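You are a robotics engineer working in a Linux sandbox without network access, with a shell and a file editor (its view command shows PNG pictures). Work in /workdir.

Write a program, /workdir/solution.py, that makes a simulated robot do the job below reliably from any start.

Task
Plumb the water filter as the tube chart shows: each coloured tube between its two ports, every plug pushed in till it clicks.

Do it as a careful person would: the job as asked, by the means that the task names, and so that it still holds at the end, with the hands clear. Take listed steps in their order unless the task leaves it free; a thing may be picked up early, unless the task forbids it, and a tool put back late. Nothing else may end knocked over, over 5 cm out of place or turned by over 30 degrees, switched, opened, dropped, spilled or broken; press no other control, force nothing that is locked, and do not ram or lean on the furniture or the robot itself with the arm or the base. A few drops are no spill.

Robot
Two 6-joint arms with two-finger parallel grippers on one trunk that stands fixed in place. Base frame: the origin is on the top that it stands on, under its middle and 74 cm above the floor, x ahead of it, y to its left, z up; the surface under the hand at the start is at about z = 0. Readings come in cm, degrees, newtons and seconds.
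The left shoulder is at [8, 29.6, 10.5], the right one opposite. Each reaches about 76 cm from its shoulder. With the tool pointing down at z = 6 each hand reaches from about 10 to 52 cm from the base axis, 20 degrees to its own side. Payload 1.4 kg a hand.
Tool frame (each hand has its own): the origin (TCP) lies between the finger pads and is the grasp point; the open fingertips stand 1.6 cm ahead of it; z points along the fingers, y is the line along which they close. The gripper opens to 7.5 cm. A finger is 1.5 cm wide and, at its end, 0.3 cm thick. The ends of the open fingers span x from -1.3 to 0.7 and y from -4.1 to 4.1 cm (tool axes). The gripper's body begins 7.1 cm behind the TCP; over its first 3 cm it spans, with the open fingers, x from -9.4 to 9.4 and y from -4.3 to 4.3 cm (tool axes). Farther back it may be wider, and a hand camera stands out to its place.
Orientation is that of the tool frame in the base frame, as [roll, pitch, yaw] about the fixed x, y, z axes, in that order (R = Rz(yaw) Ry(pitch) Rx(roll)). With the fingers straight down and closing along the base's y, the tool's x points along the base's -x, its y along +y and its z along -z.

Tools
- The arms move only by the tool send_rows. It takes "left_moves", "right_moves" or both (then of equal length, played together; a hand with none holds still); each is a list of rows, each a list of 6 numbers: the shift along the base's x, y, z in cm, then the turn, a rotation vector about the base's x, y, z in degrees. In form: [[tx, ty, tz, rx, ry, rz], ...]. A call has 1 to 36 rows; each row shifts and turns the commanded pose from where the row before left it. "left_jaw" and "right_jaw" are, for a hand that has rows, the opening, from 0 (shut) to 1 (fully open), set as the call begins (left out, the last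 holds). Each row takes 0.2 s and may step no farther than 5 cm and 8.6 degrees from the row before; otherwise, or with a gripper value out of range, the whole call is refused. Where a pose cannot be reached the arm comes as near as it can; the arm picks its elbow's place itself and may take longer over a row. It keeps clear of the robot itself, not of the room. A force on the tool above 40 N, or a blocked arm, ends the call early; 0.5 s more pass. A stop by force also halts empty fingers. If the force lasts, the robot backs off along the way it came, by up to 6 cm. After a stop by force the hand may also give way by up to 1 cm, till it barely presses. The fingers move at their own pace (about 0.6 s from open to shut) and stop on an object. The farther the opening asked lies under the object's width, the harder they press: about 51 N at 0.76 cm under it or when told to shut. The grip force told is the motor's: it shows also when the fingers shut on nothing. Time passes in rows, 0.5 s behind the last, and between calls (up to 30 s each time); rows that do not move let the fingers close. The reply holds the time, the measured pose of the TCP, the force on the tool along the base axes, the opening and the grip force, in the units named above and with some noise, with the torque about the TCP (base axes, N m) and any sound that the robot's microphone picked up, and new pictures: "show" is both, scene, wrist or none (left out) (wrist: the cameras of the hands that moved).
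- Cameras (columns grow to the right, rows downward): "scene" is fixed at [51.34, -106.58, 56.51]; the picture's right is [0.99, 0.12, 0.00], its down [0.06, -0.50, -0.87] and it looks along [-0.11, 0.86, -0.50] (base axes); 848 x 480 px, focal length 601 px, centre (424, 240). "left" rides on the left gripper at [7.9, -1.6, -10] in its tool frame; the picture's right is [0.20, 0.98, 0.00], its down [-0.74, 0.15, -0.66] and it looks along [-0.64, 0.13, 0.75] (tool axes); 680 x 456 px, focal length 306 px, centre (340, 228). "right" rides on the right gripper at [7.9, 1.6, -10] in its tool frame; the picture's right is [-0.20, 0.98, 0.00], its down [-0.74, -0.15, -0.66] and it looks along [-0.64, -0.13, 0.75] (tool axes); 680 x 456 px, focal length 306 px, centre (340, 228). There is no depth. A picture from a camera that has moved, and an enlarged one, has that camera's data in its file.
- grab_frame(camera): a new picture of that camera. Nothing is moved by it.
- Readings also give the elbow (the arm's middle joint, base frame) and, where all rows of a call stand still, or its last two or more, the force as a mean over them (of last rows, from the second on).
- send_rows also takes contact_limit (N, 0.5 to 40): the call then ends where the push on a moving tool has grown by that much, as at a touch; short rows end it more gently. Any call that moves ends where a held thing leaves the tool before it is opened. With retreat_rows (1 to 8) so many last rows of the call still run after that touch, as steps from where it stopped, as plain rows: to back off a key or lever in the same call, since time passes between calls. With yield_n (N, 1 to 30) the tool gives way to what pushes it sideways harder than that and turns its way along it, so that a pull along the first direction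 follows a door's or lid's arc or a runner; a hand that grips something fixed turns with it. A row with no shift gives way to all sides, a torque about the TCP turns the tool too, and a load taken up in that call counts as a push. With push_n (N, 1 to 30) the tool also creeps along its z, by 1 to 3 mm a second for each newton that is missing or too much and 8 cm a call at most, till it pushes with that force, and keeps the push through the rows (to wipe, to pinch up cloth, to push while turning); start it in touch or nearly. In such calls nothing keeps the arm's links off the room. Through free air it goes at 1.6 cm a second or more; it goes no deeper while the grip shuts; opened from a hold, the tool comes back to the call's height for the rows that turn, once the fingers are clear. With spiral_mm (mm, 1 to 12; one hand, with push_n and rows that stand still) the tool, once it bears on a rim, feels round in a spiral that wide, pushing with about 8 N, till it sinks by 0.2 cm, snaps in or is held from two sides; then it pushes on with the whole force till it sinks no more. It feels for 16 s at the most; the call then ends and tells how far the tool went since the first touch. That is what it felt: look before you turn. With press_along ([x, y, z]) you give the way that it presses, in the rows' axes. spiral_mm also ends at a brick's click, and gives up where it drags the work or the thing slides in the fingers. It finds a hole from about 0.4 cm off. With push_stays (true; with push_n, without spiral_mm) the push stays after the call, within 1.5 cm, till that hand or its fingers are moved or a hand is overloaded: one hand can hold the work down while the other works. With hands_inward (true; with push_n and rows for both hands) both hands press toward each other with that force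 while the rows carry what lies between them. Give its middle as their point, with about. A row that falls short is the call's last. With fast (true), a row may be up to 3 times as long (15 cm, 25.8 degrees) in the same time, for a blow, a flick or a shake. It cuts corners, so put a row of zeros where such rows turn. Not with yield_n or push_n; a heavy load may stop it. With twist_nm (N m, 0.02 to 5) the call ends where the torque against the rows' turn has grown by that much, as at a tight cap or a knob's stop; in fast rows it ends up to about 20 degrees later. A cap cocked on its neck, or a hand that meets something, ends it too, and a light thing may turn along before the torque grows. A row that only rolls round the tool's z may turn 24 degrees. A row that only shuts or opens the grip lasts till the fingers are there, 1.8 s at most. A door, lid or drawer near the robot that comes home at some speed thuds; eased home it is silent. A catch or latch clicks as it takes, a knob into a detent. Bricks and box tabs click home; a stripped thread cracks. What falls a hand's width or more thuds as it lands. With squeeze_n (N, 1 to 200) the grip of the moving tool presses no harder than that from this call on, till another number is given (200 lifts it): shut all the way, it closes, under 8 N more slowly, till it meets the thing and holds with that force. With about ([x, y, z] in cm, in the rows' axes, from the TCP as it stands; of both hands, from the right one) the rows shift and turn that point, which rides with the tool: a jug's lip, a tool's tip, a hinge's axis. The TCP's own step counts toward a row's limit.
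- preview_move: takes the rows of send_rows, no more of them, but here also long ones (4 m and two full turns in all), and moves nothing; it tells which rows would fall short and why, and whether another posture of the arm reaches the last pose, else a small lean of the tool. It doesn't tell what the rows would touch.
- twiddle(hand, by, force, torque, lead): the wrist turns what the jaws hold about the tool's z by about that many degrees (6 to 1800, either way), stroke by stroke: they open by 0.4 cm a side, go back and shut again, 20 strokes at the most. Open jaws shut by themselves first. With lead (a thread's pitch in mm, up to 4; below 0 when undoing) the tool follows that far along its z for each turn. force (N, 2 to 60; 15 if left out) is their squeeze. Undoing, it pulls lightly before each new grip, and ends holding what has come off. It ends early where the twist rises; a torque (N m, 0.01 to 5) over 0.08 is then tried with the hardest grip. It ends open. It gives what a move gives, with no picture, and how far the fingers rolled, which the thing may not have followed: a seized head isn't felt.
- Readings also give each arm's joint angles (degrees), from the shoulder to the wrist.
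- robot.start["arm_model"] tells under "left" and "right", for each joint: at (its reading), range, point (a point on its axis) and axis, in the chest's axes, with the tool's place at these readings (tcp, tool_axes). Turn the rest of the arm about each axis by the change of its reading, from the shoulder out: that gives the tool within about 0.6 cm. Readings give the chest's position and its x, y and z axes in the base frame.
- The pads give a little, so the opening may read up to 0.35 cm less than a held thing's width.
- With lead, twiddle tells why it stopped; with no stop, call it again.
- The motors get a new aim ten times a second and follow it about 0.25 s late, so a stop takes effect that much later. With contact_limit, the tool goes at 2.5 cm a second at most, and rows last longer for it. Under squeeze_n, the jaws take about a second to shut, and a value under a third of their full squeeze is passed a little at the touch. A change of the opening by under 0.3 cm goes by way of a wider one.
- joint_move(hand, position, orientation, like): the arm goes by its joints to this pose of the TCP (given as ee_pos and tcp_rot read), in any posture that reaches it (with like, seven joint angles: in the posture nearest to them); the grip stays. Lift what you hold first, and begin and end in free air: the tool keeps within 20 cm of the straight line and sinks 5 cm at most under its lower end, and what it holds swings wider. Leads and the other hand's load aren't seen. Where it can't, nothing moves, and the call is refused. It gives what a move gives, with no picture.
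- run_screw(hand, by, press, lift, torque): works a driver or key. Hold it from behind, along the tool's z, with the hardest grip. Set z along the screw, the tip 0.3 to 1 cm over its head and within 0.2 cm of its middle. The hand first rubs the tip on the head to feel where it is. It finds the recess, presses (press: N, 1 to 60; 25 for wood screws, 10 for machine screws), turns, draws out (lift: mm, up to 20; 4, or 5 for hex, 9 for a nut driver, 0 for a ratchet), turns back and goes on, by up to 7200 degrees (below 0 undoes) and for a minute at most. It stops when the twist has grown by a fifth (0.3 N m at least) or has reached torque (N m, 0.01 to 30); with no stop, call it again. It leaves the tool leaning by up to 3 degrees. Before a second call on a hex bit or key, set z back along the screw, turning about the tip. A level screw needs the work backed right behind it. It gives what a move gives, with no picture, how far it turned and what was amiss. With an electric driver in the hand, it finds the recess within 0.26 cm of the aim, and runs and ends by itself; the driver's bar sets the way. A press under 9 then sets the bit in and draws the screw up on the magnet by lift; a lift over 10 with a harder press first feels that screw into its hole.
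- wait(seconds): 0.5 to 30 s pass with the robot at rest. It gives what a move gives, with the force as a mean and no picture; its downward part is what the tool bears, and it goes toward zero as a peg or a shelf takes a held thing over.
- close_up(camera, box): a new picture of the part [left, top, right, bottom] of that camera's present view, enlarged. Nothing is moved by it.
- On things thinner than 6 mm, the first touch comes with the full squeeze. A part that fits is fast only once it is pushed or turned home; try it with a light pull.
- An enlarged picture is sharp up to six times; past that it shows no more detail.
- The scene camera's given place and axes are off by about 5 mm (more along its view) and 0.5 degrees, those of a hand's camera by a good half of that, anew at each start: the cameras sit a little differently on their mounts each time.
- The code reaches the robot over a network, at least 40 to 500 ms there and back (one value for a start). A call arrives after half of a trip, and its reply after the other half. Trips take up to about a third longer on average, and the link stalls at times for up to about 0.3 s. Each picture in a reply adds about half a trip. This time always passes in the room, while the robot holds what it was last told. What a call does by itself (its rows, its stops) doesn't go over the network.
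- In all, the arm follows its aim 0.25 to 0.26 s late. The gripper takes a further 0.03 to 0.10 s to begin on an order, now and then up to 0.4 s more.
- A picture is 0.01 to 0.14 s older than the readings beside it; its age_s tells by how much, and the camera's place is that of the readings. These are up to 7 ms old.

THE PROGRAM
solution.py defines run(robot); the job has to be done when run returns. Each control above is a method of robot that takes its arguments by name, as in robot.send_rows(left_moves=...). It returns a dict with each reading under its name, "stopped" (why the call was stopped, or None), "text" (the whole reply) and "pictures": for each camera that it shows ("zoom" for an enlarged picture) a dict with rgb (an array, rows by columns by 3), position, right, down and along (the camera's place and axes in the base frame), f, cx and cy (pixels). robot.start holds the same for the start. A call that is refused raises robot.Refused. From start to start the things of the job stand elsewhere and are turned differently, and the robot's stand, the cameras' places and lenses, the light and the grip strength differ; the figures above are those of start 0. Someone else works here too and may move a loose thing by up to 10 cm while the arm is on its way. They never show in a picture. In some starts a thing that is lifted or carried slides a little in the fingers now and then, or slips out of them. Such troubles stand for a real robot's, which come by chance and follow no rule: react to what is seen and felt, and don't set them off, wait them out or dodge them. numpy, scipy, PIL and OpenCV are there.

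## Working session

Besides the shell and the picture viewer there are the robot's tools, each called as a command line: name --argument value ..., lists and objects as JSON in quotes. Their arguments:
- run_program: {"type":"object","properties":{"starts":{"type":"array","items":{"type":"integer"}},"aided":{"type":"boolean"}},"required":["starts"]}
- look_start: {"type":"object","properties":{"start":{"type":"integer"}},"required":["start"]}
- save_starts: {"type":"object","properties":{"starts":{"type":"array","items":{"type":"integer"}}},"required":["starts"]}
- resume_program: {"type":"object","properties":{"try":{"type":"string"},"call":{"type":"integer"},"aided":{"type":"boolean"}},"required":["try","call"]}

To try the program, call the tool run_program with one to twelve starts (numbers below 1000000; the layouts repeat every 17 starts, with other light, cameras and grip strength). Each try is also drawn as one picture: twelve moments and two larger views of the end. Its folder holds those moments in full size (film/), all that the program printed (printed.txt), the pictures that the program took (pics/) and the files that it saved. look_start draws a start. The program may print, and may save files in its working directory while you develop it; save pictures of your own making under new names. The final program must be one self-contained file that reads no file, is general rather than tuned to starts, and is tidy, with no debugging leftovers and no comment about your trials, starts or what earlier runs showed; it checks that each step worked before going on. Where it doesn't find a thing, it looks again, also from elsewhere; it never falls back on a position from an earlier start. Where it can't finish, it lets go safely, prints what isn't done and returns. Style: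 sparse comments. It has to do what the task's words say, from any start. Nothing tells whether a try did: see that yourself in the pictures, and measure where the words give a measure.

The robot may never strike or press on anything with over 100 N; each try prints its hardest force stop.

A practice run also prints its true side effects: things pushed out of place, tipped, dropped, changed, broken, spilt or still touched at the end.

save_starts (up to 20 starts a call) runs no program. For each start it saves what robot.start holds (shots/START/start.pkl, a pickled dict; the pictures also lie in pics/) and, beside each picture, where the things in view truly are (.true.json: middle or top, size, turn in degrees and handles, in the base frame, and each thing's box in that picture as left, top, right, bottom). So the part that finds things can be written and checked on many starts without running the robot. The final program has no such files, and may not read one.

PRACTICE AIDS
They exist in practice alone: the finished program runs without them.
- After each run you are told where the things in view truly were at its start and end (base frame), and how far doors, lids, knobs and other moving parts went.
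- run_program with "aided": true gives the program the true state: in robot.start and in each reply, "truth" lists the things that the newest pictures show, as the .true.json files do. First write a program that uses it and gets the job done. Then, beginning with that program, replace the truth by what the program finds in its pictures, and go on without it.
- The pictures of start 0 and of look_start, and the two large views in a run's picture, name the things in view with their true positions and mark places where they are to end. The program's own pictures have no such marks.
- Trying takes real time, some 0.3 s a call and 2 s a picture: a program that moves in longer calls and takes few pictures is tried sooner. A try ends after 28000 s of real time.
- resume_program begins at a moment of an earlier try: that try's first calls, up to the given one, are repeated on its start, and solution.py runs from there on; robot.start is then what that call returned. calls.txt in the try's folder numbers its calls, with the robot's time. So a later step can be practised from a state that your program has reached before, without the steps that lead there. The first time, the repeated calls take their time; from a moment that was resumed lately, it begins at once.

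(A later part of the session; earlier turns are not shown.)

View /workdir/pics/a.png

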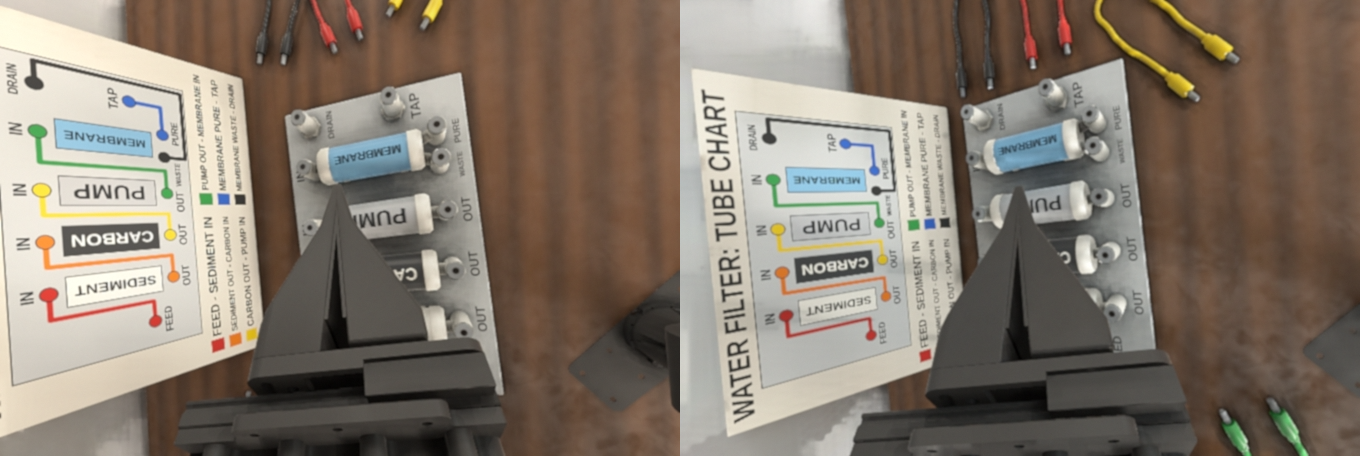

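```bash
cd /workdir; ls; ls dev parts runs; cat parts/p1_geometry.py
```

```text
dev
parts
pics
runs
shots
solution.py
start0
dev:
__pycache__
build.py
cal12.pkl
cals.pkl
core.py
kin.py
m1.py
m2.py
m3.py
m4.py
m5.py
mont.py
t1.py
t2.py
t3.py
vis0.py
xl.py

parts:
p1_geometry.py
p2_calibration.py

runs:
002_start12
003_start12
004_start16
005_start16
006_start12
007_start0
007_start1
007_start9
008_start10
008_start11
008_start12
008_start13
008_start2
008_start3
008_start5
008_start6
"""Plumbs the water filter as its tube chart shows.

The right arm calibrates itself on the filter's ports. For each tube it then picks one plug
at a slant (turning the tube on the table first if need be), pushes it into its port, and
takes the other plug, which hangs beside it, to the second port. Units: cm, degrees, newtons.
"""
import cv2
import numpy as np
from scipy import ndimage
from scipy.optimize import least_squares
from scipy.spatial.transform import Rotation

UP = np.array([0., 0., 1.])

# The arms
SHOULDER = {'left': np.array([6., 30., 10.5]), 'right': np.array([6., -30., 10.5])}
UPPER, FORE, FORE_ANGLE = 26.4, np.hypot(24.5, 6.0), np.degrees(np.arctan2(6.0, 24.5))
WRIST, TOOL_X, TOOL_Z = 7.4, 4.4, 16.63
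Q_LOW = np.array([-140., -70, 24, -88, 2, -118])
Q_HIGH = np.array([140., 118, 175, 88, 178, 118])
JAW = 7.5

# The filter, in its own frame: origin under its middle, x away from the labels' reader
PORT_TOP = 6.1
PORTS = {
    'FEED': (-5.02, 17.73), 'SEDIMENT OUT': (-8.5, 11.16), 'CARBON OUT': (-8.5, 4.16),
    'PUMP OUT': (-8.5, -2.84), 'WASTE': (-8.5, -8.93), 'PURE': (-8.5, -12.73),
    'TAP': (-3.5, -17.43), 'DRAIN': (8.5, -17.43), 'MEMBRANE IN': (8.5, -10.83),
    'PUMP IN': (8.5, -2.84), 'CARBON IN': (8.5, 4.16), 'SEDIMENT IN': (8.5, 11.16)}
PORT_NAMES = list(PORTS)
PORT_XYZ = np.array([(*PORTS[name], PORT_TOP) for name in PORT_NAMES])
BOARD_HALF = np.array([12.5, 20.5, 0.5])
CARTRIDGES = (11.16, 4.16, -2.84, -10.83)


def unit(v):
    v = np.asarray(v, float)
    return v / np.maximum(np.linalg.norm(v, axis=-1, keepdims=True), 1e-12)


def norm(v):
    return np.linalg.norm(v, axis=-1)


def heading(degrees):
    a = np.radians(degrees)
    return np.stack([np.cos(a), np.sin(a), np.zeros_like(a)], -1)


def azimuth(v):
    return np.degrees(np.arctan2(v[..., 1], v[..., 0]))


def angle(a, b):
    return np.degrees(np.arccos(np.clip((unit(a) * unit(b)).sum(-1), -1, 1)))


def wrap(degrees):
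    return (degrees + 180) % 360 - 180


def turn(v):
    """Rotation matrices for rotation vectors."""
    v = np.asarray(v, float)
    return Rotation.from_rotvec(np.radians(v.reshape(-1, 3))).as_matrix().reshape(v.shape + (3,))


def turn_vector(R):
    return np.degrees(Rotation.from_matrix(R).as_rotvec())


def turn_onto(a, b):
    return turn(unit(np.cross(a, b)) * angle(a, b)[..., None])


def pose(R, p):
    R, p = np.asarray(R, float), np.asarray(p, float)
    T = np.zeros(np.broadcast_shapes(R.shape[:-2], p.shape[:-1]) + (4, 4))
    T[..., :3, :3], T[..., :3, 3], T[..., 3, 3] = R, p, 1
    return T


def nudge(v):
    return pose(turn(v[3:]), v[:3])


def flat_pose(x, y, yaw):
    return pose(turn([0, 0, yaw]), [x, y, 0])


def shifted(T, d):
    return pose(T[..., :3, :3], T[..., :3, 3] + d)


def inverse(T):
    R = np.swapaxes(T[..., :3, :3], -1, -2)
    return pose(R, -(R @ T[..., :3, 3:])[..., 0])


def apply(T, points):
    """Points (k, 3) or one point, moved by one pose or by each of many."""
    points = np.asarray(points, float)
    moved = points @ np.swapaxes(T[..., :3, :3], -1, -2)
    return moved + (T[..., None, :3, 3] if T.ndim > 2 and points.ndim > 1 else T[..., :3, 3])


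def grid(*axes):
    return [g.ravel() for g in np.meshgrid(*axes, indexing='ij')]


def links(hand, q):
    """Shoulder, elbow, forearm root, wrist and wrist centre, and the tool's pose."""
    q = np.radians(np.asarray(q, float))
    out = heading(np.degrees(q[..., 0]))
    side = np.cross(UP, out)

    def ray(a):
        return np.sin(a)[..., None] * out + np.cos(a)[..., None] * UP

    bend, pitch = q[..., 1] + q[..., 2], q[..., 1] + q[..., 2] + q[..., 3]
    shoulder = SHOULDER[hand] + 2 * out
    elbow = shoulder + UPPER * ray(q[..., 1])
    root = elbow + 6 * ray(bend - np.pi / 2)
    wrist = root + 24.5 * ray(bend)
    centre = wrist + WRIST * ray(pitch)
    s, c = np.sin(q[..., 4:5]), np.cos(q[..., 4:5])
    z = s * ray(pitch) + c * side
    x = np.cos(q[..., 5:6]) * ray(pitch + np.pi / 2) + np.sin(q[..., 5:6]) * (s * side - c * ray(pitch))
    T = pose(np.stack([x, np.cross(z, x), z], -1), centre + TOOL_X * x + TOOL_Z * z)
    return (shoulder, elbow, root, wrist, centre, ray(pitch - np.pi / 2)), T


def forward(hand, q):
    return links(hand, q)[1]


def joints(hand, T):
    """Joint angles (elbow up, signs as on the right arm) for tool poses; nan where out of reach."""
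    x, z = T[..., :3, 0], T[..., :3, 2]
    w = T[..., :3, 3] - TOOL_X * x - TOOL_Z * z - SHOULDER[hand]
    q1 = np.arctan2(w[..., 1], w[..., 0])
    c, s = np.cos(q1), np.sin(q1)
    z_out, z_side = c * z[..., 0] + s * z[..., 1], c * z[..., 1] - s * z[..., 0]
    x_out, x_side = c * x[..., 0] + s * x[..., 1], c * x[..., 1] - s * x[..., 0]
    pitch = np.arctan2(z_out, z[..., 2]) % (2 * np.pi)
    lean = np.arcsin(np.clip(z_side, -1, 1))
    along = np.sin(pitch) * x_out + np.cos(pitch) * x[..., 2]
    roll = np.arctan2(x_side * np.cos(lean) - along * np.sin(lean),
                      np.cos(pitch) * x_out - np.sin(pitch) * x[..., 2])
    r = np.hypot(w[..., 0], w[..., 1]) - 2 - WRIST * np.sin(pitch)
    h = w[..., 2] - WRIST * np.cos(pitch)
    with np.errstate(invalid='ignore'):
        bend = np.arccos((r * r + h * h - UPPER ** 2 - FORE ** 2) / (2 * UPPER * FORE))
    q2 = np.arctan2(r, h) - np.arctan2(FORE * np.sin(bend), UPPER + FORE * np.cos(bend))
    q3 = bend + np.radians(FORE_ANGLE)
    return np.degrees(np.stack([q1, q2, q3, pitch - q2 - q3, np.pi / 2 - lean, roll], -1))


def joint_room(q):
    return np.nan_to_num(np.minimum(q - Q_LOW, Q_HIGH - q), nan=-99).min(-1)


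def tool_axes(axis, closing, theta):
    """The tool's axes when a plug along `axis` lies theta degrees from its z toward its x."""
    y = unit(closing - (closing * axis).sum(-1, keepdims=True) * axis)
    t = np.radians(theta)[..., None]
    z = np.cos(t) * axis - np.sin(t) * np.cross(y, axis)
    return np.stack([np.cross(y, z), np.broadcast_to(y, z.shape), z], -1)
```

```bash
cd /workdir; cat parts/p2_calibration.py; cat dev/xl.py; cat dev/t1.py; cat dev/build.py; cat solution.py
```

```text
class View:
    """A picture, with the pose of its camera."""

    def __init__(self, picture, camera, q=None, gap=None):
        self.rgb = picture['rgb']
        self.f, self.centre = picture['f'], np.array([picture['cx'], picture['cy']])
        self.size = np.array(self.rgb.shape[1::-1])
        self.camera, self.q, self.gap = camera, q, gap
        self.hidden = np.zeros(self.rgb.shape[:2], np.uint8)

    def project(self, points, camera=None):
        local = apply(inverse(self.camera if camera is None else camera), points)
        return self.centre + self.f * local[..., :2] / np.maximum(local[..., 2:], 1e-2)

    def ray(self, uv):
        d = (np.asarray(uv, float) - self.centre) / self.f
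        return unit(np.concatenate([d, np.ones_like(d[..., :1])], -1) @ self.camera[:3, :3].T)

    def sample(self, image, uv, outside=np.nan):
        """Values of an image of this view at the pixels uv (rows, columns, 2)."""
        uv = np.clip(uv, -1e4, 1e4).astype(np.float32) - 0.5
        return cv2.remap(image, uv[..., 0], uv[..., 1], cv2.INTER_LINEAR, borderValue=(outside,) * 4)

    def sees(self, points):
        uv = np.floor(np.clip(self.project(points), -1e4, 1e4)).astype(int)
        inside = ((uv >= 1) & (uv < self.size - 1)).all(-1)
        uv = np.clip(uv, 0, self.size - 1)
        return inside & (self.hidden[uv[..., 1], uv[..., 0]] == 0)

    def hide(self, points, pad=0):
        """Marks the convex hull of these points as out of sight."""
        local = apply(inverse(self.camera), points)
        if (local[:, 2] > 1).sum() > 2:
            hull = cv2.convexHull(np.clip(self.project(points[local[:, 2] > 1]), -2e4, 2e4).astype(np.int32))
            cv2.fillConvexPoly(self.hidden, hull, 1)
            if pad >= 1:
                cv2.polylines(self.hidden, [hull], True, 1, int(2 * pad))

    def pixels(self):
        """The picture in floats, nan where it is hidden."""
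        image = self.rgb.astype(np.float32)
        image[self.hidden > 0] = np.nan
        return image


def disc(inner, outer, step):
    n = int(1 / step) + 1
    r = np.hypot(*np.mgrid[-n:n + 1, -n:n + 1]) * step
    k = np.clip((outer - r) / step + 0.5, 0, 1) * (np.clip((r - inner) / step + 0.5, 0, 1) if inner else 1)
    return (k / k.sum()).astype(np.float32)


def port_likeness(grey, step):
    """How much each place of a top view looks like a dark hole in an even collar; and the contrast."""
    known, grey = np.isfinite(grey).astype(np.float32), np.nan_to_num(grey)

    def stats(kernel):
        mean = cv2.filter2D(grey, -1, kernel)
        return mean, np.sqrt(np.maximum(cv2.filter2D(grey * grey, -1, kernel) - mean ** 2, 0))

    collar, collar_spread = stats(disc(0.42, 0.8, step))
    contrast = collar - cv2.filter2D(grey, -1, disc(0, 0.3, step))
    score = contrast / (collar_spread + 0.5 * stats(disc(0, 0.22, step))[1] + 0.06 * collar + 1)
    return score * (cv2.filter2D(known, -1, disc(0, 0.8, step)) > 0.999), contrast


def port_candidates(view, frame, half):
    step = 0.08
    x, y = np.meshgrid(np.arange(-half[0], half[0], step), np.arange(-half[1], half[1], step), indexing='ij')
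    points = apply(frame, np.stack([x, y, np.full_like(x, PORT_TOP)], -1))
    score = port_likeness(view.sample(view.pixels().mean(2), view.project(points)), step)[0]
    peaks = np.argwhere((score == cv2.dilate(score, np.ones((13, 13)))) & (score > 1.0))
    peaks = peaks[np.argsort(-score[tuple(peaks.T)])[:24]]
    return points[tuple(peaks.T)], score[tuple(peaks.T)]


def locate_ports(view, ports, reach):
    """Indices and pixels of the ports that are seen within `reach` of where they should be."""
    step, grey = 0.025, view.pixels().mean(2)
    m = int(reach / step)
    n = m + 42
    x, y = np.mgrid[-n:n + 1, -n:n + 1] * step
    found, pixels = [], []
    for i in np.flatnonzero(view.sees(ports)):
        if angle(view.camera[:3, 3] - ports[i], UP) > 62:
            continue
        patch = view.sample(grey, view.project(ports[i] + np.stack([x, y, 0 * x], -1)))
        score, contrast = (a[n - m:n + m + 1, n - m:n + m + 1] for a in port_likeness(patch, step))
        if score.max() < 1.2:
            continue
        a, b = np.unravel_index((contrast * (score > 0.6 * score.max())).argmax(), score.shape)
        if 0 < a < 2 * m and 0 < b < 2 * m:
            offset = [peak_offset(contrast[a - 1:a + 2, b]) + a - m, peak_offset(contrast[a, b - 1:b + 2]) + b - m, 0]
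            found.append(i)
            pixels.append(view.project(ports[i] + step * np.array(offset)))
    return np.array(found, int), np.array(pixels).reshape(-1, 2)


def peak_offset(three):
    a, b, c = three
    return np.clip(0.5 * (a - c) / np.minimum(a - 2 * b + c, -1e-9), -1, 1)


def resect(view, points, pixels, shift, tilt):
    """The camera pose that shows points at pixels, near the view's own; and each point's error."""
    weight = 0.2 / np.repeat([shift, tilt], 3)

    def errors(v):
        return np.r_[(view.project(points, view.camera @ nudge(v)) - pixels).ravel() * 306 / view.f, v * weight]

    fit = least_squares(errors, np.zeros(6), loss='soft_l1', f_scale=0.5)
    return view.camera @ nudge(fit.x), norm(fit.fun[:-6].reshape(-1, 2))


def find_board(view, near=None):
    """The filter's pose as this view shows it, with the ports seen and their pixels; or None."""
    frame, half = (flat_pose(38, -22, 0), (34, 40)) if near is None else (near, (24, 32))
    points, score = port_candidates(view, frame, half)
    if len(points) < 4:
        return None
    seen, model = points[:, 0] + 1j * points[:, 1], PORT_XYZ[:, 0] + 1j * PORT_XYZ[:, 1]
    a, b, i, j = grid(*map(np.arange, (len(seen), len(seen), 12, 12)))
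    a, b, i, j = (k[(a < b) & (i != j) & (b < 12)] for k in (a, b, i, j))
    scale = (seen[a] - seen[b]) / (model[i] - model[j])
    keep = (abs(abs(scale) - 1) < 0.15) & (scale.real > 0) & (abs(model[i] - model[j]) > 6)
    scale, origin = scale[keep], (seen[a] - scale * model[i])[keep]
    miss = abs((origin[:, None] + scale[:, None] * model)[:, :, None] - seen)
    votes = (np.clip(1 - miss / 1.5, 0, 1) * np.minimum(score, 2.5)).max(2).sum(1)
    best, read = None, view.camera
    for k in np.argsort(-votes)[:40:4]:
        board = flat_pose(origin[k].real, origin[k].imag, np.degrees(np.angle(scale[k])))
        ports, matched = apply(board, PORT_XYZ), miss[k].min(1) < 1.3
        if matched.sum() < 4:
            continue
        view.camera = resect(view, ports[matched], view.project(points[miss[k].argmin(1)[matched]]), 2, 5)[0]
        found, pixels = locate_ports(view, ports, 0.3)
        if len(found) >= 4:
            error = resect(view, ports[found], pixels, 2, 5)[1]
            good = error < 0.6
            if best is None or good.sum() > len(best[1]):
                best = board, found[good], pixels[good]
        view.camera = read
    return best


class Calibration:
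    """Where one arm's tool and camera truly are for a reading, and where the filter is.

    The unknowns: the tilt and height of the arm's foot, the joints' offsets, the camera's
    mount, the joints' sag under the arm's weight, and the filter's place on the table.
    """
    SPREAD = np.r_[0.8, 0.8, 0.3, [0.8] * 3, [2.5] * 3, [0.35] * 3, [0.3] * 3, 0.06, 0.1, 0.5, 0.5, 30, 30, 30]
    USUAL = np.r_[np.zeros(15), 0.03, 0.08, 0.4, 0.4, 0, 0, 0]
    SHAKE = np.repeat([0.06, 0.15], 3)

    def __init__(self, hand, mount):
        self.hand, self.given_mount = hand, mount
        self.values, self.sightings = self.USUAL.copy(), []

    @property
    def board(self):
        return flat_pose(*self.values[19:])

    @property
    def mount(self):
        return self.given_mount @ nudge(self.values[9:15])

    def foot(self, v):
        R = turn([v[0], v[1], 0])
        return pose(R, SHOULDER[self.hand] - R @ SHOULDER[self.hand] + v[2] * UP)

    def bias(self, q, v):
        (shoulder, elbow, _, wrist, centre, outward), T = links(self.hand, q)
        side = np.cross(UP, heading(q[..., 0]))
        hand = centre + 5 * T[..., :3, 2]

        def lever(point, pivot, axis):
            return -0.1 * (np.cross(point - pivot, UP) * axis).sum(-1)

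        load = np.stack([1.7 * lever(elbow, shoulder, side) + lever(wrist, shoulder, side) + 1.2 * lever(hand, shoulder, side),
                         lever(wrist, elbow, side) + 1.2 * lever(hand, elbow, side),
                         1.2 * lever(hand, wrist, side), 1.2 * lever(hand, centre, -outward)], -1)
        none = np.zeros_like(load[..., :1])
        return v[3:9] + np.concatenate([none, load * v[15:19], none], -1)

    def tool(self, q, v=None):
        v = self.values if v is None else v
        return self.foot(v) @ forward(self.hand, q + self.bias(q, v))

    def reading(self, T):
        """The joint readings at which the tool truly has the pose T."""
        q = joints(self.hand, inverse(self.foot(self.values)) @ T)
        return q - self.bias(q, self.values)

    def note(self, view, found, pixels):
        ports = apply(self.board, PORT_XYZ[found])
        here = view.project(ports)
        J = np.stack([(view.project(ports, view.camera @ nudge(d)) - here).ravel() for d in np.diag(self.SHAKE)], 1)
        noise = 0.15 * np.sqrt(view.f / 306)
        whiten = np.linalg.inv(np.linalg.cholesky(J @ J.T + noise ** 2 * np.eye(len(J))))
        self.sightings.append((view.q, PORT_XYZ[found], (pixels - view.centre) / view.f, whiten * view.f))

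    def fit(self):
        q = np.array([s[0] for s in self.sightings])

        def errors(v):
            seen_from = inverse(self.tool(q, v) @ self.given_mount @ nudge(v[9:15])) @ flat_pose(*v[19:])
            out = [((v - self.USUAL) / self.SPREAD)[:19]]
            for T, (_, ports, slopes, whiten) in zip(seen_from, self.sightings):
                local = apply(T, ports)
                out.append(whiten @ (local[:, :2] / local[:, 2:] - slopes).ravel())
            return np.concatenate(out)

        self.values = least_squares(errors, self.values, loss='soft_l1', f_scale=3, x_scale=self.SPREAD,
                                    max_nfev=40).x


def reading_pose(reply, hand):
    return pose(Rotation.from_euler('xyz', reply[hand + '_tcp_rot'], degrees=True).as_matrix(), reply[hand + '_ee_pos'])


def camera_pose(picture):
    axes = np.stack([picture['right'], picture['down'], picture['along']], 1)
    return pose(Rotation.from_matrix(axes).as_matrix(), picture['position'])


from kin import *
import pickle
np.set_printoptions(precision=2,suppress=True,linewidth=200)
def meas(r,h): return pose(Rot.from_euler('xyz',r[h+'_tcp_rot'],degrees=True).as_matrix(),r[h+'_ee_pos'])
def project(p,P):
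    d=np.asarray(P,float)-p['position']; z=d@p['along']
    return np.stack([p['cx']+p['f']*(d@p['right'])/z,p['cy']+p['f']*(d@p['down'])/z],-1)
class X:
    def __init__(s,robot):
        s.rb=robot; s.r=robot.start; s.log=[]
    def T(s,h='right'): return meas(s.r,h)
    def call(s,name,**k):
        r=getattr(s.rb,name)(**k)
        if 'time' in r: s.r=r
        s.log.append((name,k,r)); return r
    def rows(s,A,B,step=3.,turn=6.):
        d=B[:3,3]-A[:3,3]; v=rotvec(B[:3,:3]@A[:3,:3].T)
        n=int(max(1,np.ceil(np.linalg.norm(d)/step),np.ceil(np.linalg.norm(v)/turn)))
        return [list(map(float,np.r_[d,v]/n))]*n
    def go(s,B,h='right',jaw=None,step=3.,turn=6.,rest=1,quiet=False,**k):
        rows=s.rows(s.T(h),B,step,turn)+[[0.]*6]*rest
        while rows:
            kk=dict(k) if len(rows)<=36 else {a:b for a,b in k.items() if a!='show'}
            if jaw is not None: kk[h+'_jaw']=jaw
            r=s.call('send_rows',**{h+'_moves':rows[:36]},**kk); rows=rows[36:]
            if r['stopped']: break
        T=s.T(h)
        if not quiet: print('go',B[:3,3],'err',T[:3,3]-B[:3,3],rotvec(T[:3,:3]@B[:3,:3].T),'F',r[h+'_wrist_force'],'w',r[h+'_grip_width'],r['stopped'],[l for l in r['text'].split('\n') if not l.startswith(('left_','right_','chest','time','right joints','left joints'))])
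        return r
    def zoom(s,cam,p,P,half):
        u=project(p,P); H,W=p['rgb'].shape[:2]; hx=half*W/H
        u=np.clip(u,[hx,half],[W-hx,H-half])
        return s.call('close_up',camera=cam,box=[int(u[0]-hx),int(u[1]-half),int(u[0]+hx),int(u[1]+half)])
    def save(s): pickle.dump(s.log,open('log.pkl','wb'))
def tool_for(a,az_or_y,theta):
    """plug axis a, closing axis y, theta = angle of a from tool z toward tool x"""
    y=unit(az_or_y); a=unit(a)
    z=rotv(-theta*y)@a
    return np.stack([np.cross(y,z),y,z],1)
def pick_R(a,alpha):
    # alpha>0: camera side down, tip points to -x ; theta=-(90-alpha)
    a=unit(a); z=np.sin(np.radians(alpha))*a+np.cos(np.radians(alpha))*np.array([0,0,-1.])
    x=-np.cos(np.radians(alpha))*a+np.sin(np.radians(alpha))*np.array([0,0,-1.])
    return np.stack([x,np.cross(z,x),z],1)
def put_R(az,theta):
    h=np.array([np.cos(np.radians(az)),np.sin(np.radians(az)),0]); d=np.array([0,0,-1.]); t=np.radians(-theta)
    z=np.cos(t)*d+np.sin(t)*h; x=-np.sin(t)*d+np.cos(t)*h
    return np.stack([x,np.cross(z,x),z],1)
PORTS=dict(FEED=(-5.4,17.7),SO=(-8.6,11.1),CO=(-8.6,4.2),PO=(-8.6,-2.8),WASTE=(-8.6,-8.9),PURE=(-8.6,-12.8),TAP=(-3.6,-17.5),DRAIN=(8.6,-17.5),MI=(8.3,-10.7),PI=(8.3,-2.8),CI=(8.3,4.2),SI=(8.3,11.1))
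CAM_T={'right':pose(np.array([[-0.2030,0.9792,0],[-0.7387,-0.1532,-0.6564],[-0.6427,-0.1333,0.7544]]).T,[7.9,1.6,-10])}
def jrows(h,A,B,step=3.5,turn=7.):
    qa,qb=ik(h,A),ik(h,B)
    Ts=[fk(h,qa+(qb-qa)*t) for t in np.linspace(0,1,21)]
    L=max(max(np.linalg.norm(b[:3,3]-a[:3,3])/step,np.linalg.norm(rotvec(b[:3,:3]@a[:3,:3].T))/turn) for a,b in zip(Ts,Ts[1:]))
    n=max(1,int(np.ceil(20*L)))
    Ts=[fk(h,qa+(qb-qa)*t) for t in np.linspace(0,1,n+1)]
    return [list(map(float,np.r_[b[:3,3]-a[:3,3],rotvec(b[:3,:3]@a[:3,:3].T)])) for a,b in zip(Ts,Ts[1:])],Ts
def jgo(s,B,h='right',jaw=None,rest=2,**k):
    rows=jrows(h,s.T(h),B)[0]+[[0.]*6]*rest
    while rows:
        kk=dict(k) if len(rows)<=36 else {a:b for a,b in k.items() if a!='show'}
        if jaw is not None: kk[h+'_jaw']=jaw
        r=s.call('send_rows',**{h+'_moves':rows[:36]},**kk); rows=rows[36:]
        if r['stopped']: break
    T=s.T(h)
    print('jgo',B[:3,3],'err',T[:3,3]-B[:3,3],rotvec(T[:3,:3]@B[:3,:3].T),'F',r[h+'_wrist_force'],r['stopped'],[l for l in r['text'].split('\n') if not l.startswith(('left_','right_','chest','time','right joints','left joints'))])
    return r
X.jgo=jgo
GP=np.array([[.7,0,1.6],[-1.3,0,1.6],[-9.2,3,-4.8],[-9.2,-3,-4.8],[10.3,1.6,-11],[8.6,1.6,-9.3],[-13.6,0,-13]])
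from core import *
import pickle,glob,time,sys
np.set_printoptions(precision=2,suppress=True,linewidth=200)
def load(d):
    log=pickle.load(open(d+'/log.pkl','rb')); out=[]
    for name,k,r in log:
        if 'right' in r.get('pictures',{}) and 'time' in r: out.append(r)
    return out
def mkviews(rs,cal=None):
    if cal is None:
        r=rs[0]; cal=Calibration('right',inverse(reading_pose(r,'right'))@camera_pose(r['pictures']['right']))
    vs=[]
    for r in rs:
        p=r['pictures']['right']; q=joints('right',camera_pose(p)@inverse(cal.given_mount))
        vs.append(View(p,cal.tool(q)@cal.mount,q,r['right_grip_width']))
    return cal,vs
def calibrate(cal,vs):
    fs=[find_board(v) for v in vs]
    n=[0 if f is None else len(f[1]) for f in fs]
    k=int(np.argmax(n)); B=fs[k][0]; cal.values[19:]=B[0,3],B[1,3],azimuth(B[:3,0])
    cal.note(vs[k],*fs[k][1:]); 
    for v,f,m in zip(vs,fs,n):
        if v is not vs[k] and m>=5 and norm(f[0][:3,3]-B[:3,3])<6: cal.note(v,*f[1:])
    cal.fit()
    m=[]
    for it in range(2):
        cal.sightings=[];m=[]
        for v in vs:
            v.camera=cal.tool(v.q)@cal.mount
            f,px=locate_ports(v,apply(cal.board,PORT_XYZ),.8 if it==0 else .4); m.append(len(f))
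            if len(f)>=2: cal.note(v,f,px)
        cal.fit()
    for v in vs: v.camera=cal.tool(v.q)@cal.mount
    return n,m
if __name__=='__main__':
  out={}
  for d in sorted(glob.glob('../runs/00[78]_*')):
    t=time.time(); cal,vs=mkviews(load(d)); n,m=calibrate(cal,vs)
    e=[];e2=[]
    for v in vs:
        P=apply(cal.board,PORT_XYZ); f,px=locate_ports(v,P,.4)
        if len(f)>=3: e.append(np.abs(v.project(P[f])-px).max()); e2.append(resect(v,P[f],px,.3,1)[1].max())
    print(d[-7:],n,m,'%.1fs'%(time.time()-t),'maxerr %.2f %.2f'%(max(e),max(e2)),'\n   ',cal.values)
    out[int(d.split('start')[1])]=(d,cal)
  pickle.dump(out,open('cals.pkl','wb'))
  cal=out[12][1]; _,vs=mkviews(load('../runs/006_start12'),cal); E=[]
  for v in vs:
        P=apply(cal.board,PORT_XYZ); f,px=locate_ports(v,P,.6)
        if len(f)>=4:
            C,e=resect(v,P[f],px,.3,1); T=C@inverse(cal.mount); T0=cal.tool(v.q); E.append(np.r_[T[:3,3]-T0[:3,3],turn_vector(T[:3,:3]@T0[:3,:3].T)])
  print(len(E),np.mean(E,0),np.std(E,0),np.abs(E).max(0))
import glob,sys
def source(): return ''.join(open(f).read() for f in sorted(glob.glob('/workdir/parts/p*.py'))).rstrip()+'\n'
if __name__=='__main__':
    s=source()
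    open('/workdir/dev/core.py','w').write(s)
    if len(sys.argv)>1:
        extra=''.join('\n\n'+open(f).read() for f in sys.argv[1:] if f!='final')
        open('/workdir/solution.py','w').write(s+extra)
import sys,time,io,contextlib; sys.path.insert(0,'/workdir/dev')
from xl import *
def run(robot):
  x=X(robot)
  with open('moves.txt','w') as f, contextlib.redirect_stdout(f):
    q=ik('left',x.T('left'))
    x.jgo(fk('left',[q[0],-15,110,80,90,0]),h='left')
    x.jgo(fk('left',[-5,-22,88,85,90,0]),h='left')
    q=ik('right',x.T())
    x.jgo(fk('right',[q[0],-20,100,82,90,0]),jaw=0)
    for q in [(-10,-15,92,85,130,-95),(25,-15,92,85,135,-100),(45,-5,85,85,130,-95),(0,-25,105,84,90,0),(-50,-15,92,85,45,100),(-20,-15,92,85,50,95),(15,-15,92,85,45,100)]:
        x.jgo(fk('right',q),show='wrist')
    x.call('grab_frame',camera='scene')
  x.save()
```

View /workdir/start0/pics/000_scene.png

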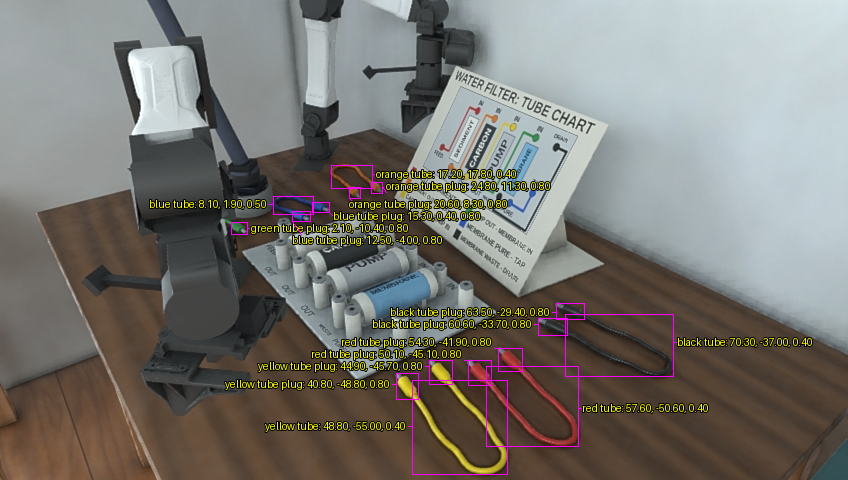

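```bash
cd /workdir; ls runs/008_start12/pics runs/005_start16/pics shots/12 shots/12/pics; cat shots/12/pics/*scene*.true.json | head -c 3500; cat dev/t3.py; cat dev/mont.py
```

```text
runs/005_start16/pics:
000_left.json
000_left.png
000_right.json
000_right.png
000_scene.json
000_scene.png
002_right.json
002_right.png
003_right.json
003_right.png
005_zoom.json
005_zoom.png
006_right.json
006_right.png
008_zoom.json
008_zoom.png
010_zoom.json
010_zoom.png
013_zoom.json
013_zoom.png
014_right.json
014_right.png
015_zoom.json
015_zoom.png
016_right.json
016_right.png
017_zoom.json
017_zoom.png
018_right.json
018_right.png
020_zoom.json
020_zoom.png
021_right.json
021_right.png
022_zoom.json
022_zoom.png
023_right.json
023_right.png
024_zoom.json
024_zoom.png

runs/008_start12/pics:
000_left.json
000_left.png
000_right.json
000_right.png
000_scene.json
000_scene.png
005_right.json
005_right.png
007_right.json
007_right.png
008_right.json
008_right.png
009_right.json
009_right.png
011_right.json
011_right.png
013_right.json
013_right.png
014_right.json
014_right.png
015_scene.json
015_scene.png

shots/12:
pics
start.pkl

shots/12/pics:
000_left.json
000_left.png
000_left.true.json
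000_right.json
000_right.png
000_right.true.json
000_scene.json
000_scene.png
000_scene.true.json
{"time_s": 0.0, "things": [{"name": "red tube", "centre": [38.8, -61.3, 0.4], "corners": [[39.9, -54.3, 0.8], [35.4, -55.0, 0.8], [38.6, -67.1, 0.3], [41.1, -66.9, 0.3]], "top_z": 0.8, "box": [561, 149, 621, 194]}, {"name": "red tube plug", "centre": [35.1, -52.9, 0.8], "size": [1.5, 1.4, 4.6], "yaw": 11.0, "tilt": 90, "foot_top_z": [0.0, 1.5], "box": [557, 191, 578, 206]}, {"name": "red tube plug", "centre": [39.4, -52.2, 0.8], "size": [1.5, 1.4, 4.6], "yaw": -171.0, "tilt": 90, "foot_top_z": [0.0, 1.5], "box": [543, 175, 563, 191]}, {"name": "orange tube", "centre": [44.9, 11.9, 0.4], "corners": [[44.9, 17.8, 0.3], [40.9, 16.0, 0.3], [45.5, 4.0, 0.8], [50.3, 6.0, 0.8]], "top_z": 0.8, "box": [199, 253, 273, 321]}, {"name": "orange tube plug", "centre": [46.3, 1.9, 0.8], "size": [1.5, 1.4, 4.6], "yaw": -168.0, "tilt": 90, "foot_top_z": [0.0, 1.5], "box": [270, 253, 291, 273]}, {"name": "orange tube plug", "centre": [51.1, 3.9, 0.8], "size": [1.5, 1.4, 4.6], "yaw": 34.0, "tilt": 90, "foot_top_z": [0.0, 1.5], "box": [251, 236, 272, 256]}, {"name": "yellow tube", "centre": [13.8, -53.3, 0.4], "corners": [[12.2, -45.5, 0.8], [11.2, -59.1, 0.3], [14.8, -59.5, 0.3], [17.4, -46.2, 0.8]], "top_z": 0.8, "box": [604, 273, 666, 316]}, {"name": "yellow tube plug", "centre": [17.7, -44.0, 0.8], "size": [1.5, 1.4, 4.6], "yaw": 168.0, "tilt": 90, "foot_top_z": [0.0, 1.5], "box": [562, 288, 578, 299]}, {"name": "green tube", "centre": [20.3, 8.1, 0.4], "corners": [[21.3, 14.8, 0.3], [18.0, 14.3, 0.3], [19.0, 0.0, 0.8], [24.1, 0.9, 0.8]], "top_z": 0.8, "box": [258, 366, 347, 437]}, {"name": "green tube plug", "centre": [19.3, -2.1, 0.8], "size": [1.5, 1.4, 4.6], "yaw": -176.0, "tilt": 90, "foot_top_z":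 [0.0, 1.5], "box": [344, 375, 369, 394]}, {"name": "green tube plug", "centre": [24.5, -1.3, 0.8], "size": [1.5, 1.4, 4.6], "yaw": 15.0, "tilt": 90, "foot_top_z": [0.0, 1.5], "box": [329, 351, 353, 369]}, {"name": "blue tube", "centre": [32.7, 4.4, 0.5], "corners": [[33.6, 7.8, 0.3], [29.8, 6.4, 0.3], [31.8, -0.8, 0.8], [36.7, 1.0, 0.8]], "top_z": 0.8, "box": [273, 304, 324, 353]}, {"name": "blue tube plug", "centre": [32.5, -2.9, 0.8], "size": [1.5, 1.4, 4.6], "yaw": -164.0, "tilt": 90, "foot_top_z": [0.0, 1.5], "box": [321, 306, 343, 327]}, {"name": "blue tube plug", "centre": [37.4, -1.1, 0.8], "size": [1.5, 1.4, 4.6], "yaw": 24.0, "tilt": 90, "foot_top_z": [0.0, 1.5], "box": [302, 287, 324, 307]}, {"name": "black tube", "centre": [50.6, -62.3, 0.6], "corners": [[51.4, -54.5, 0.7], [48.3, -54.8, 0.7], [49.7, -68.8, 0.4], [53.3, -68.1, 0.4]], "top_z": 0.8, "box": [534, 103, 599, 145]}, {"name": "black tube plug", "centre": [51.0, -52.4, 0.8], "size": [1.5, 1.4, 4.6], "yaw": -57.0, "tilt": 93, "foot_top_z": [0.0, 1.7], "box": [516, 131, 535, 145]}]}from t1 import *
cals=pickle.load(open('cals.pkl','rb'))
ims=[]
for s,k in ((9,3),(13,2)):
    d,cal=cals[s]; _,vs=mkviews(load(d),cal); ims.append(vs[k].rgb[...,::-1])
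cv2.imwrite('../pics/a.png',np.hstack(ims))
import sys,glob
from PIL import Image, ImageDraw
def mont(files,out='/workdir/pics/a.png',cols=3,w=560):
    ims=[Image.open(f).convert('RGB') for f in files]
    h=max(int(i.height*w/i.width) for i in ims)
    rows=(len(ims)+cols-1)//cols
    W=Image.new('RGB',(w*cols,h*rows))
    for k,(i,f) in enumerate(zip(ims,files)):
        i=i.resize((w,int(i.height*w/i.width)),Image.LANCZOS); ImageDraw.Draw(i).text((3,3),f.split('/')[-1],fill=(255,0,255))
        W.paste(i,((k%cols)*w,(k//cols)*h))
    W.save(out)
if __name__=='__main__':
    cols,w=int(sys.argv[1]),int(sys.argv[2]); mont(sys.argv[3:],cols=cols,w=w)
```

```bash
cd /workdir; python3 dev/mont.py 3 560 runs/008_start12/pics/0{05,07,08,09,11,13}_right.png; cp pics/a.png pics/b.png; python3 dev/mont.py 4 420 runs/005_start16/pics/0{06_right,08_zoom,10_zoom,13_zoom,14_right,15_zoom,16_right,17_zoom,18_right,20_zoom,23_right,24_zoom}.png
```

```text
(no output)
```

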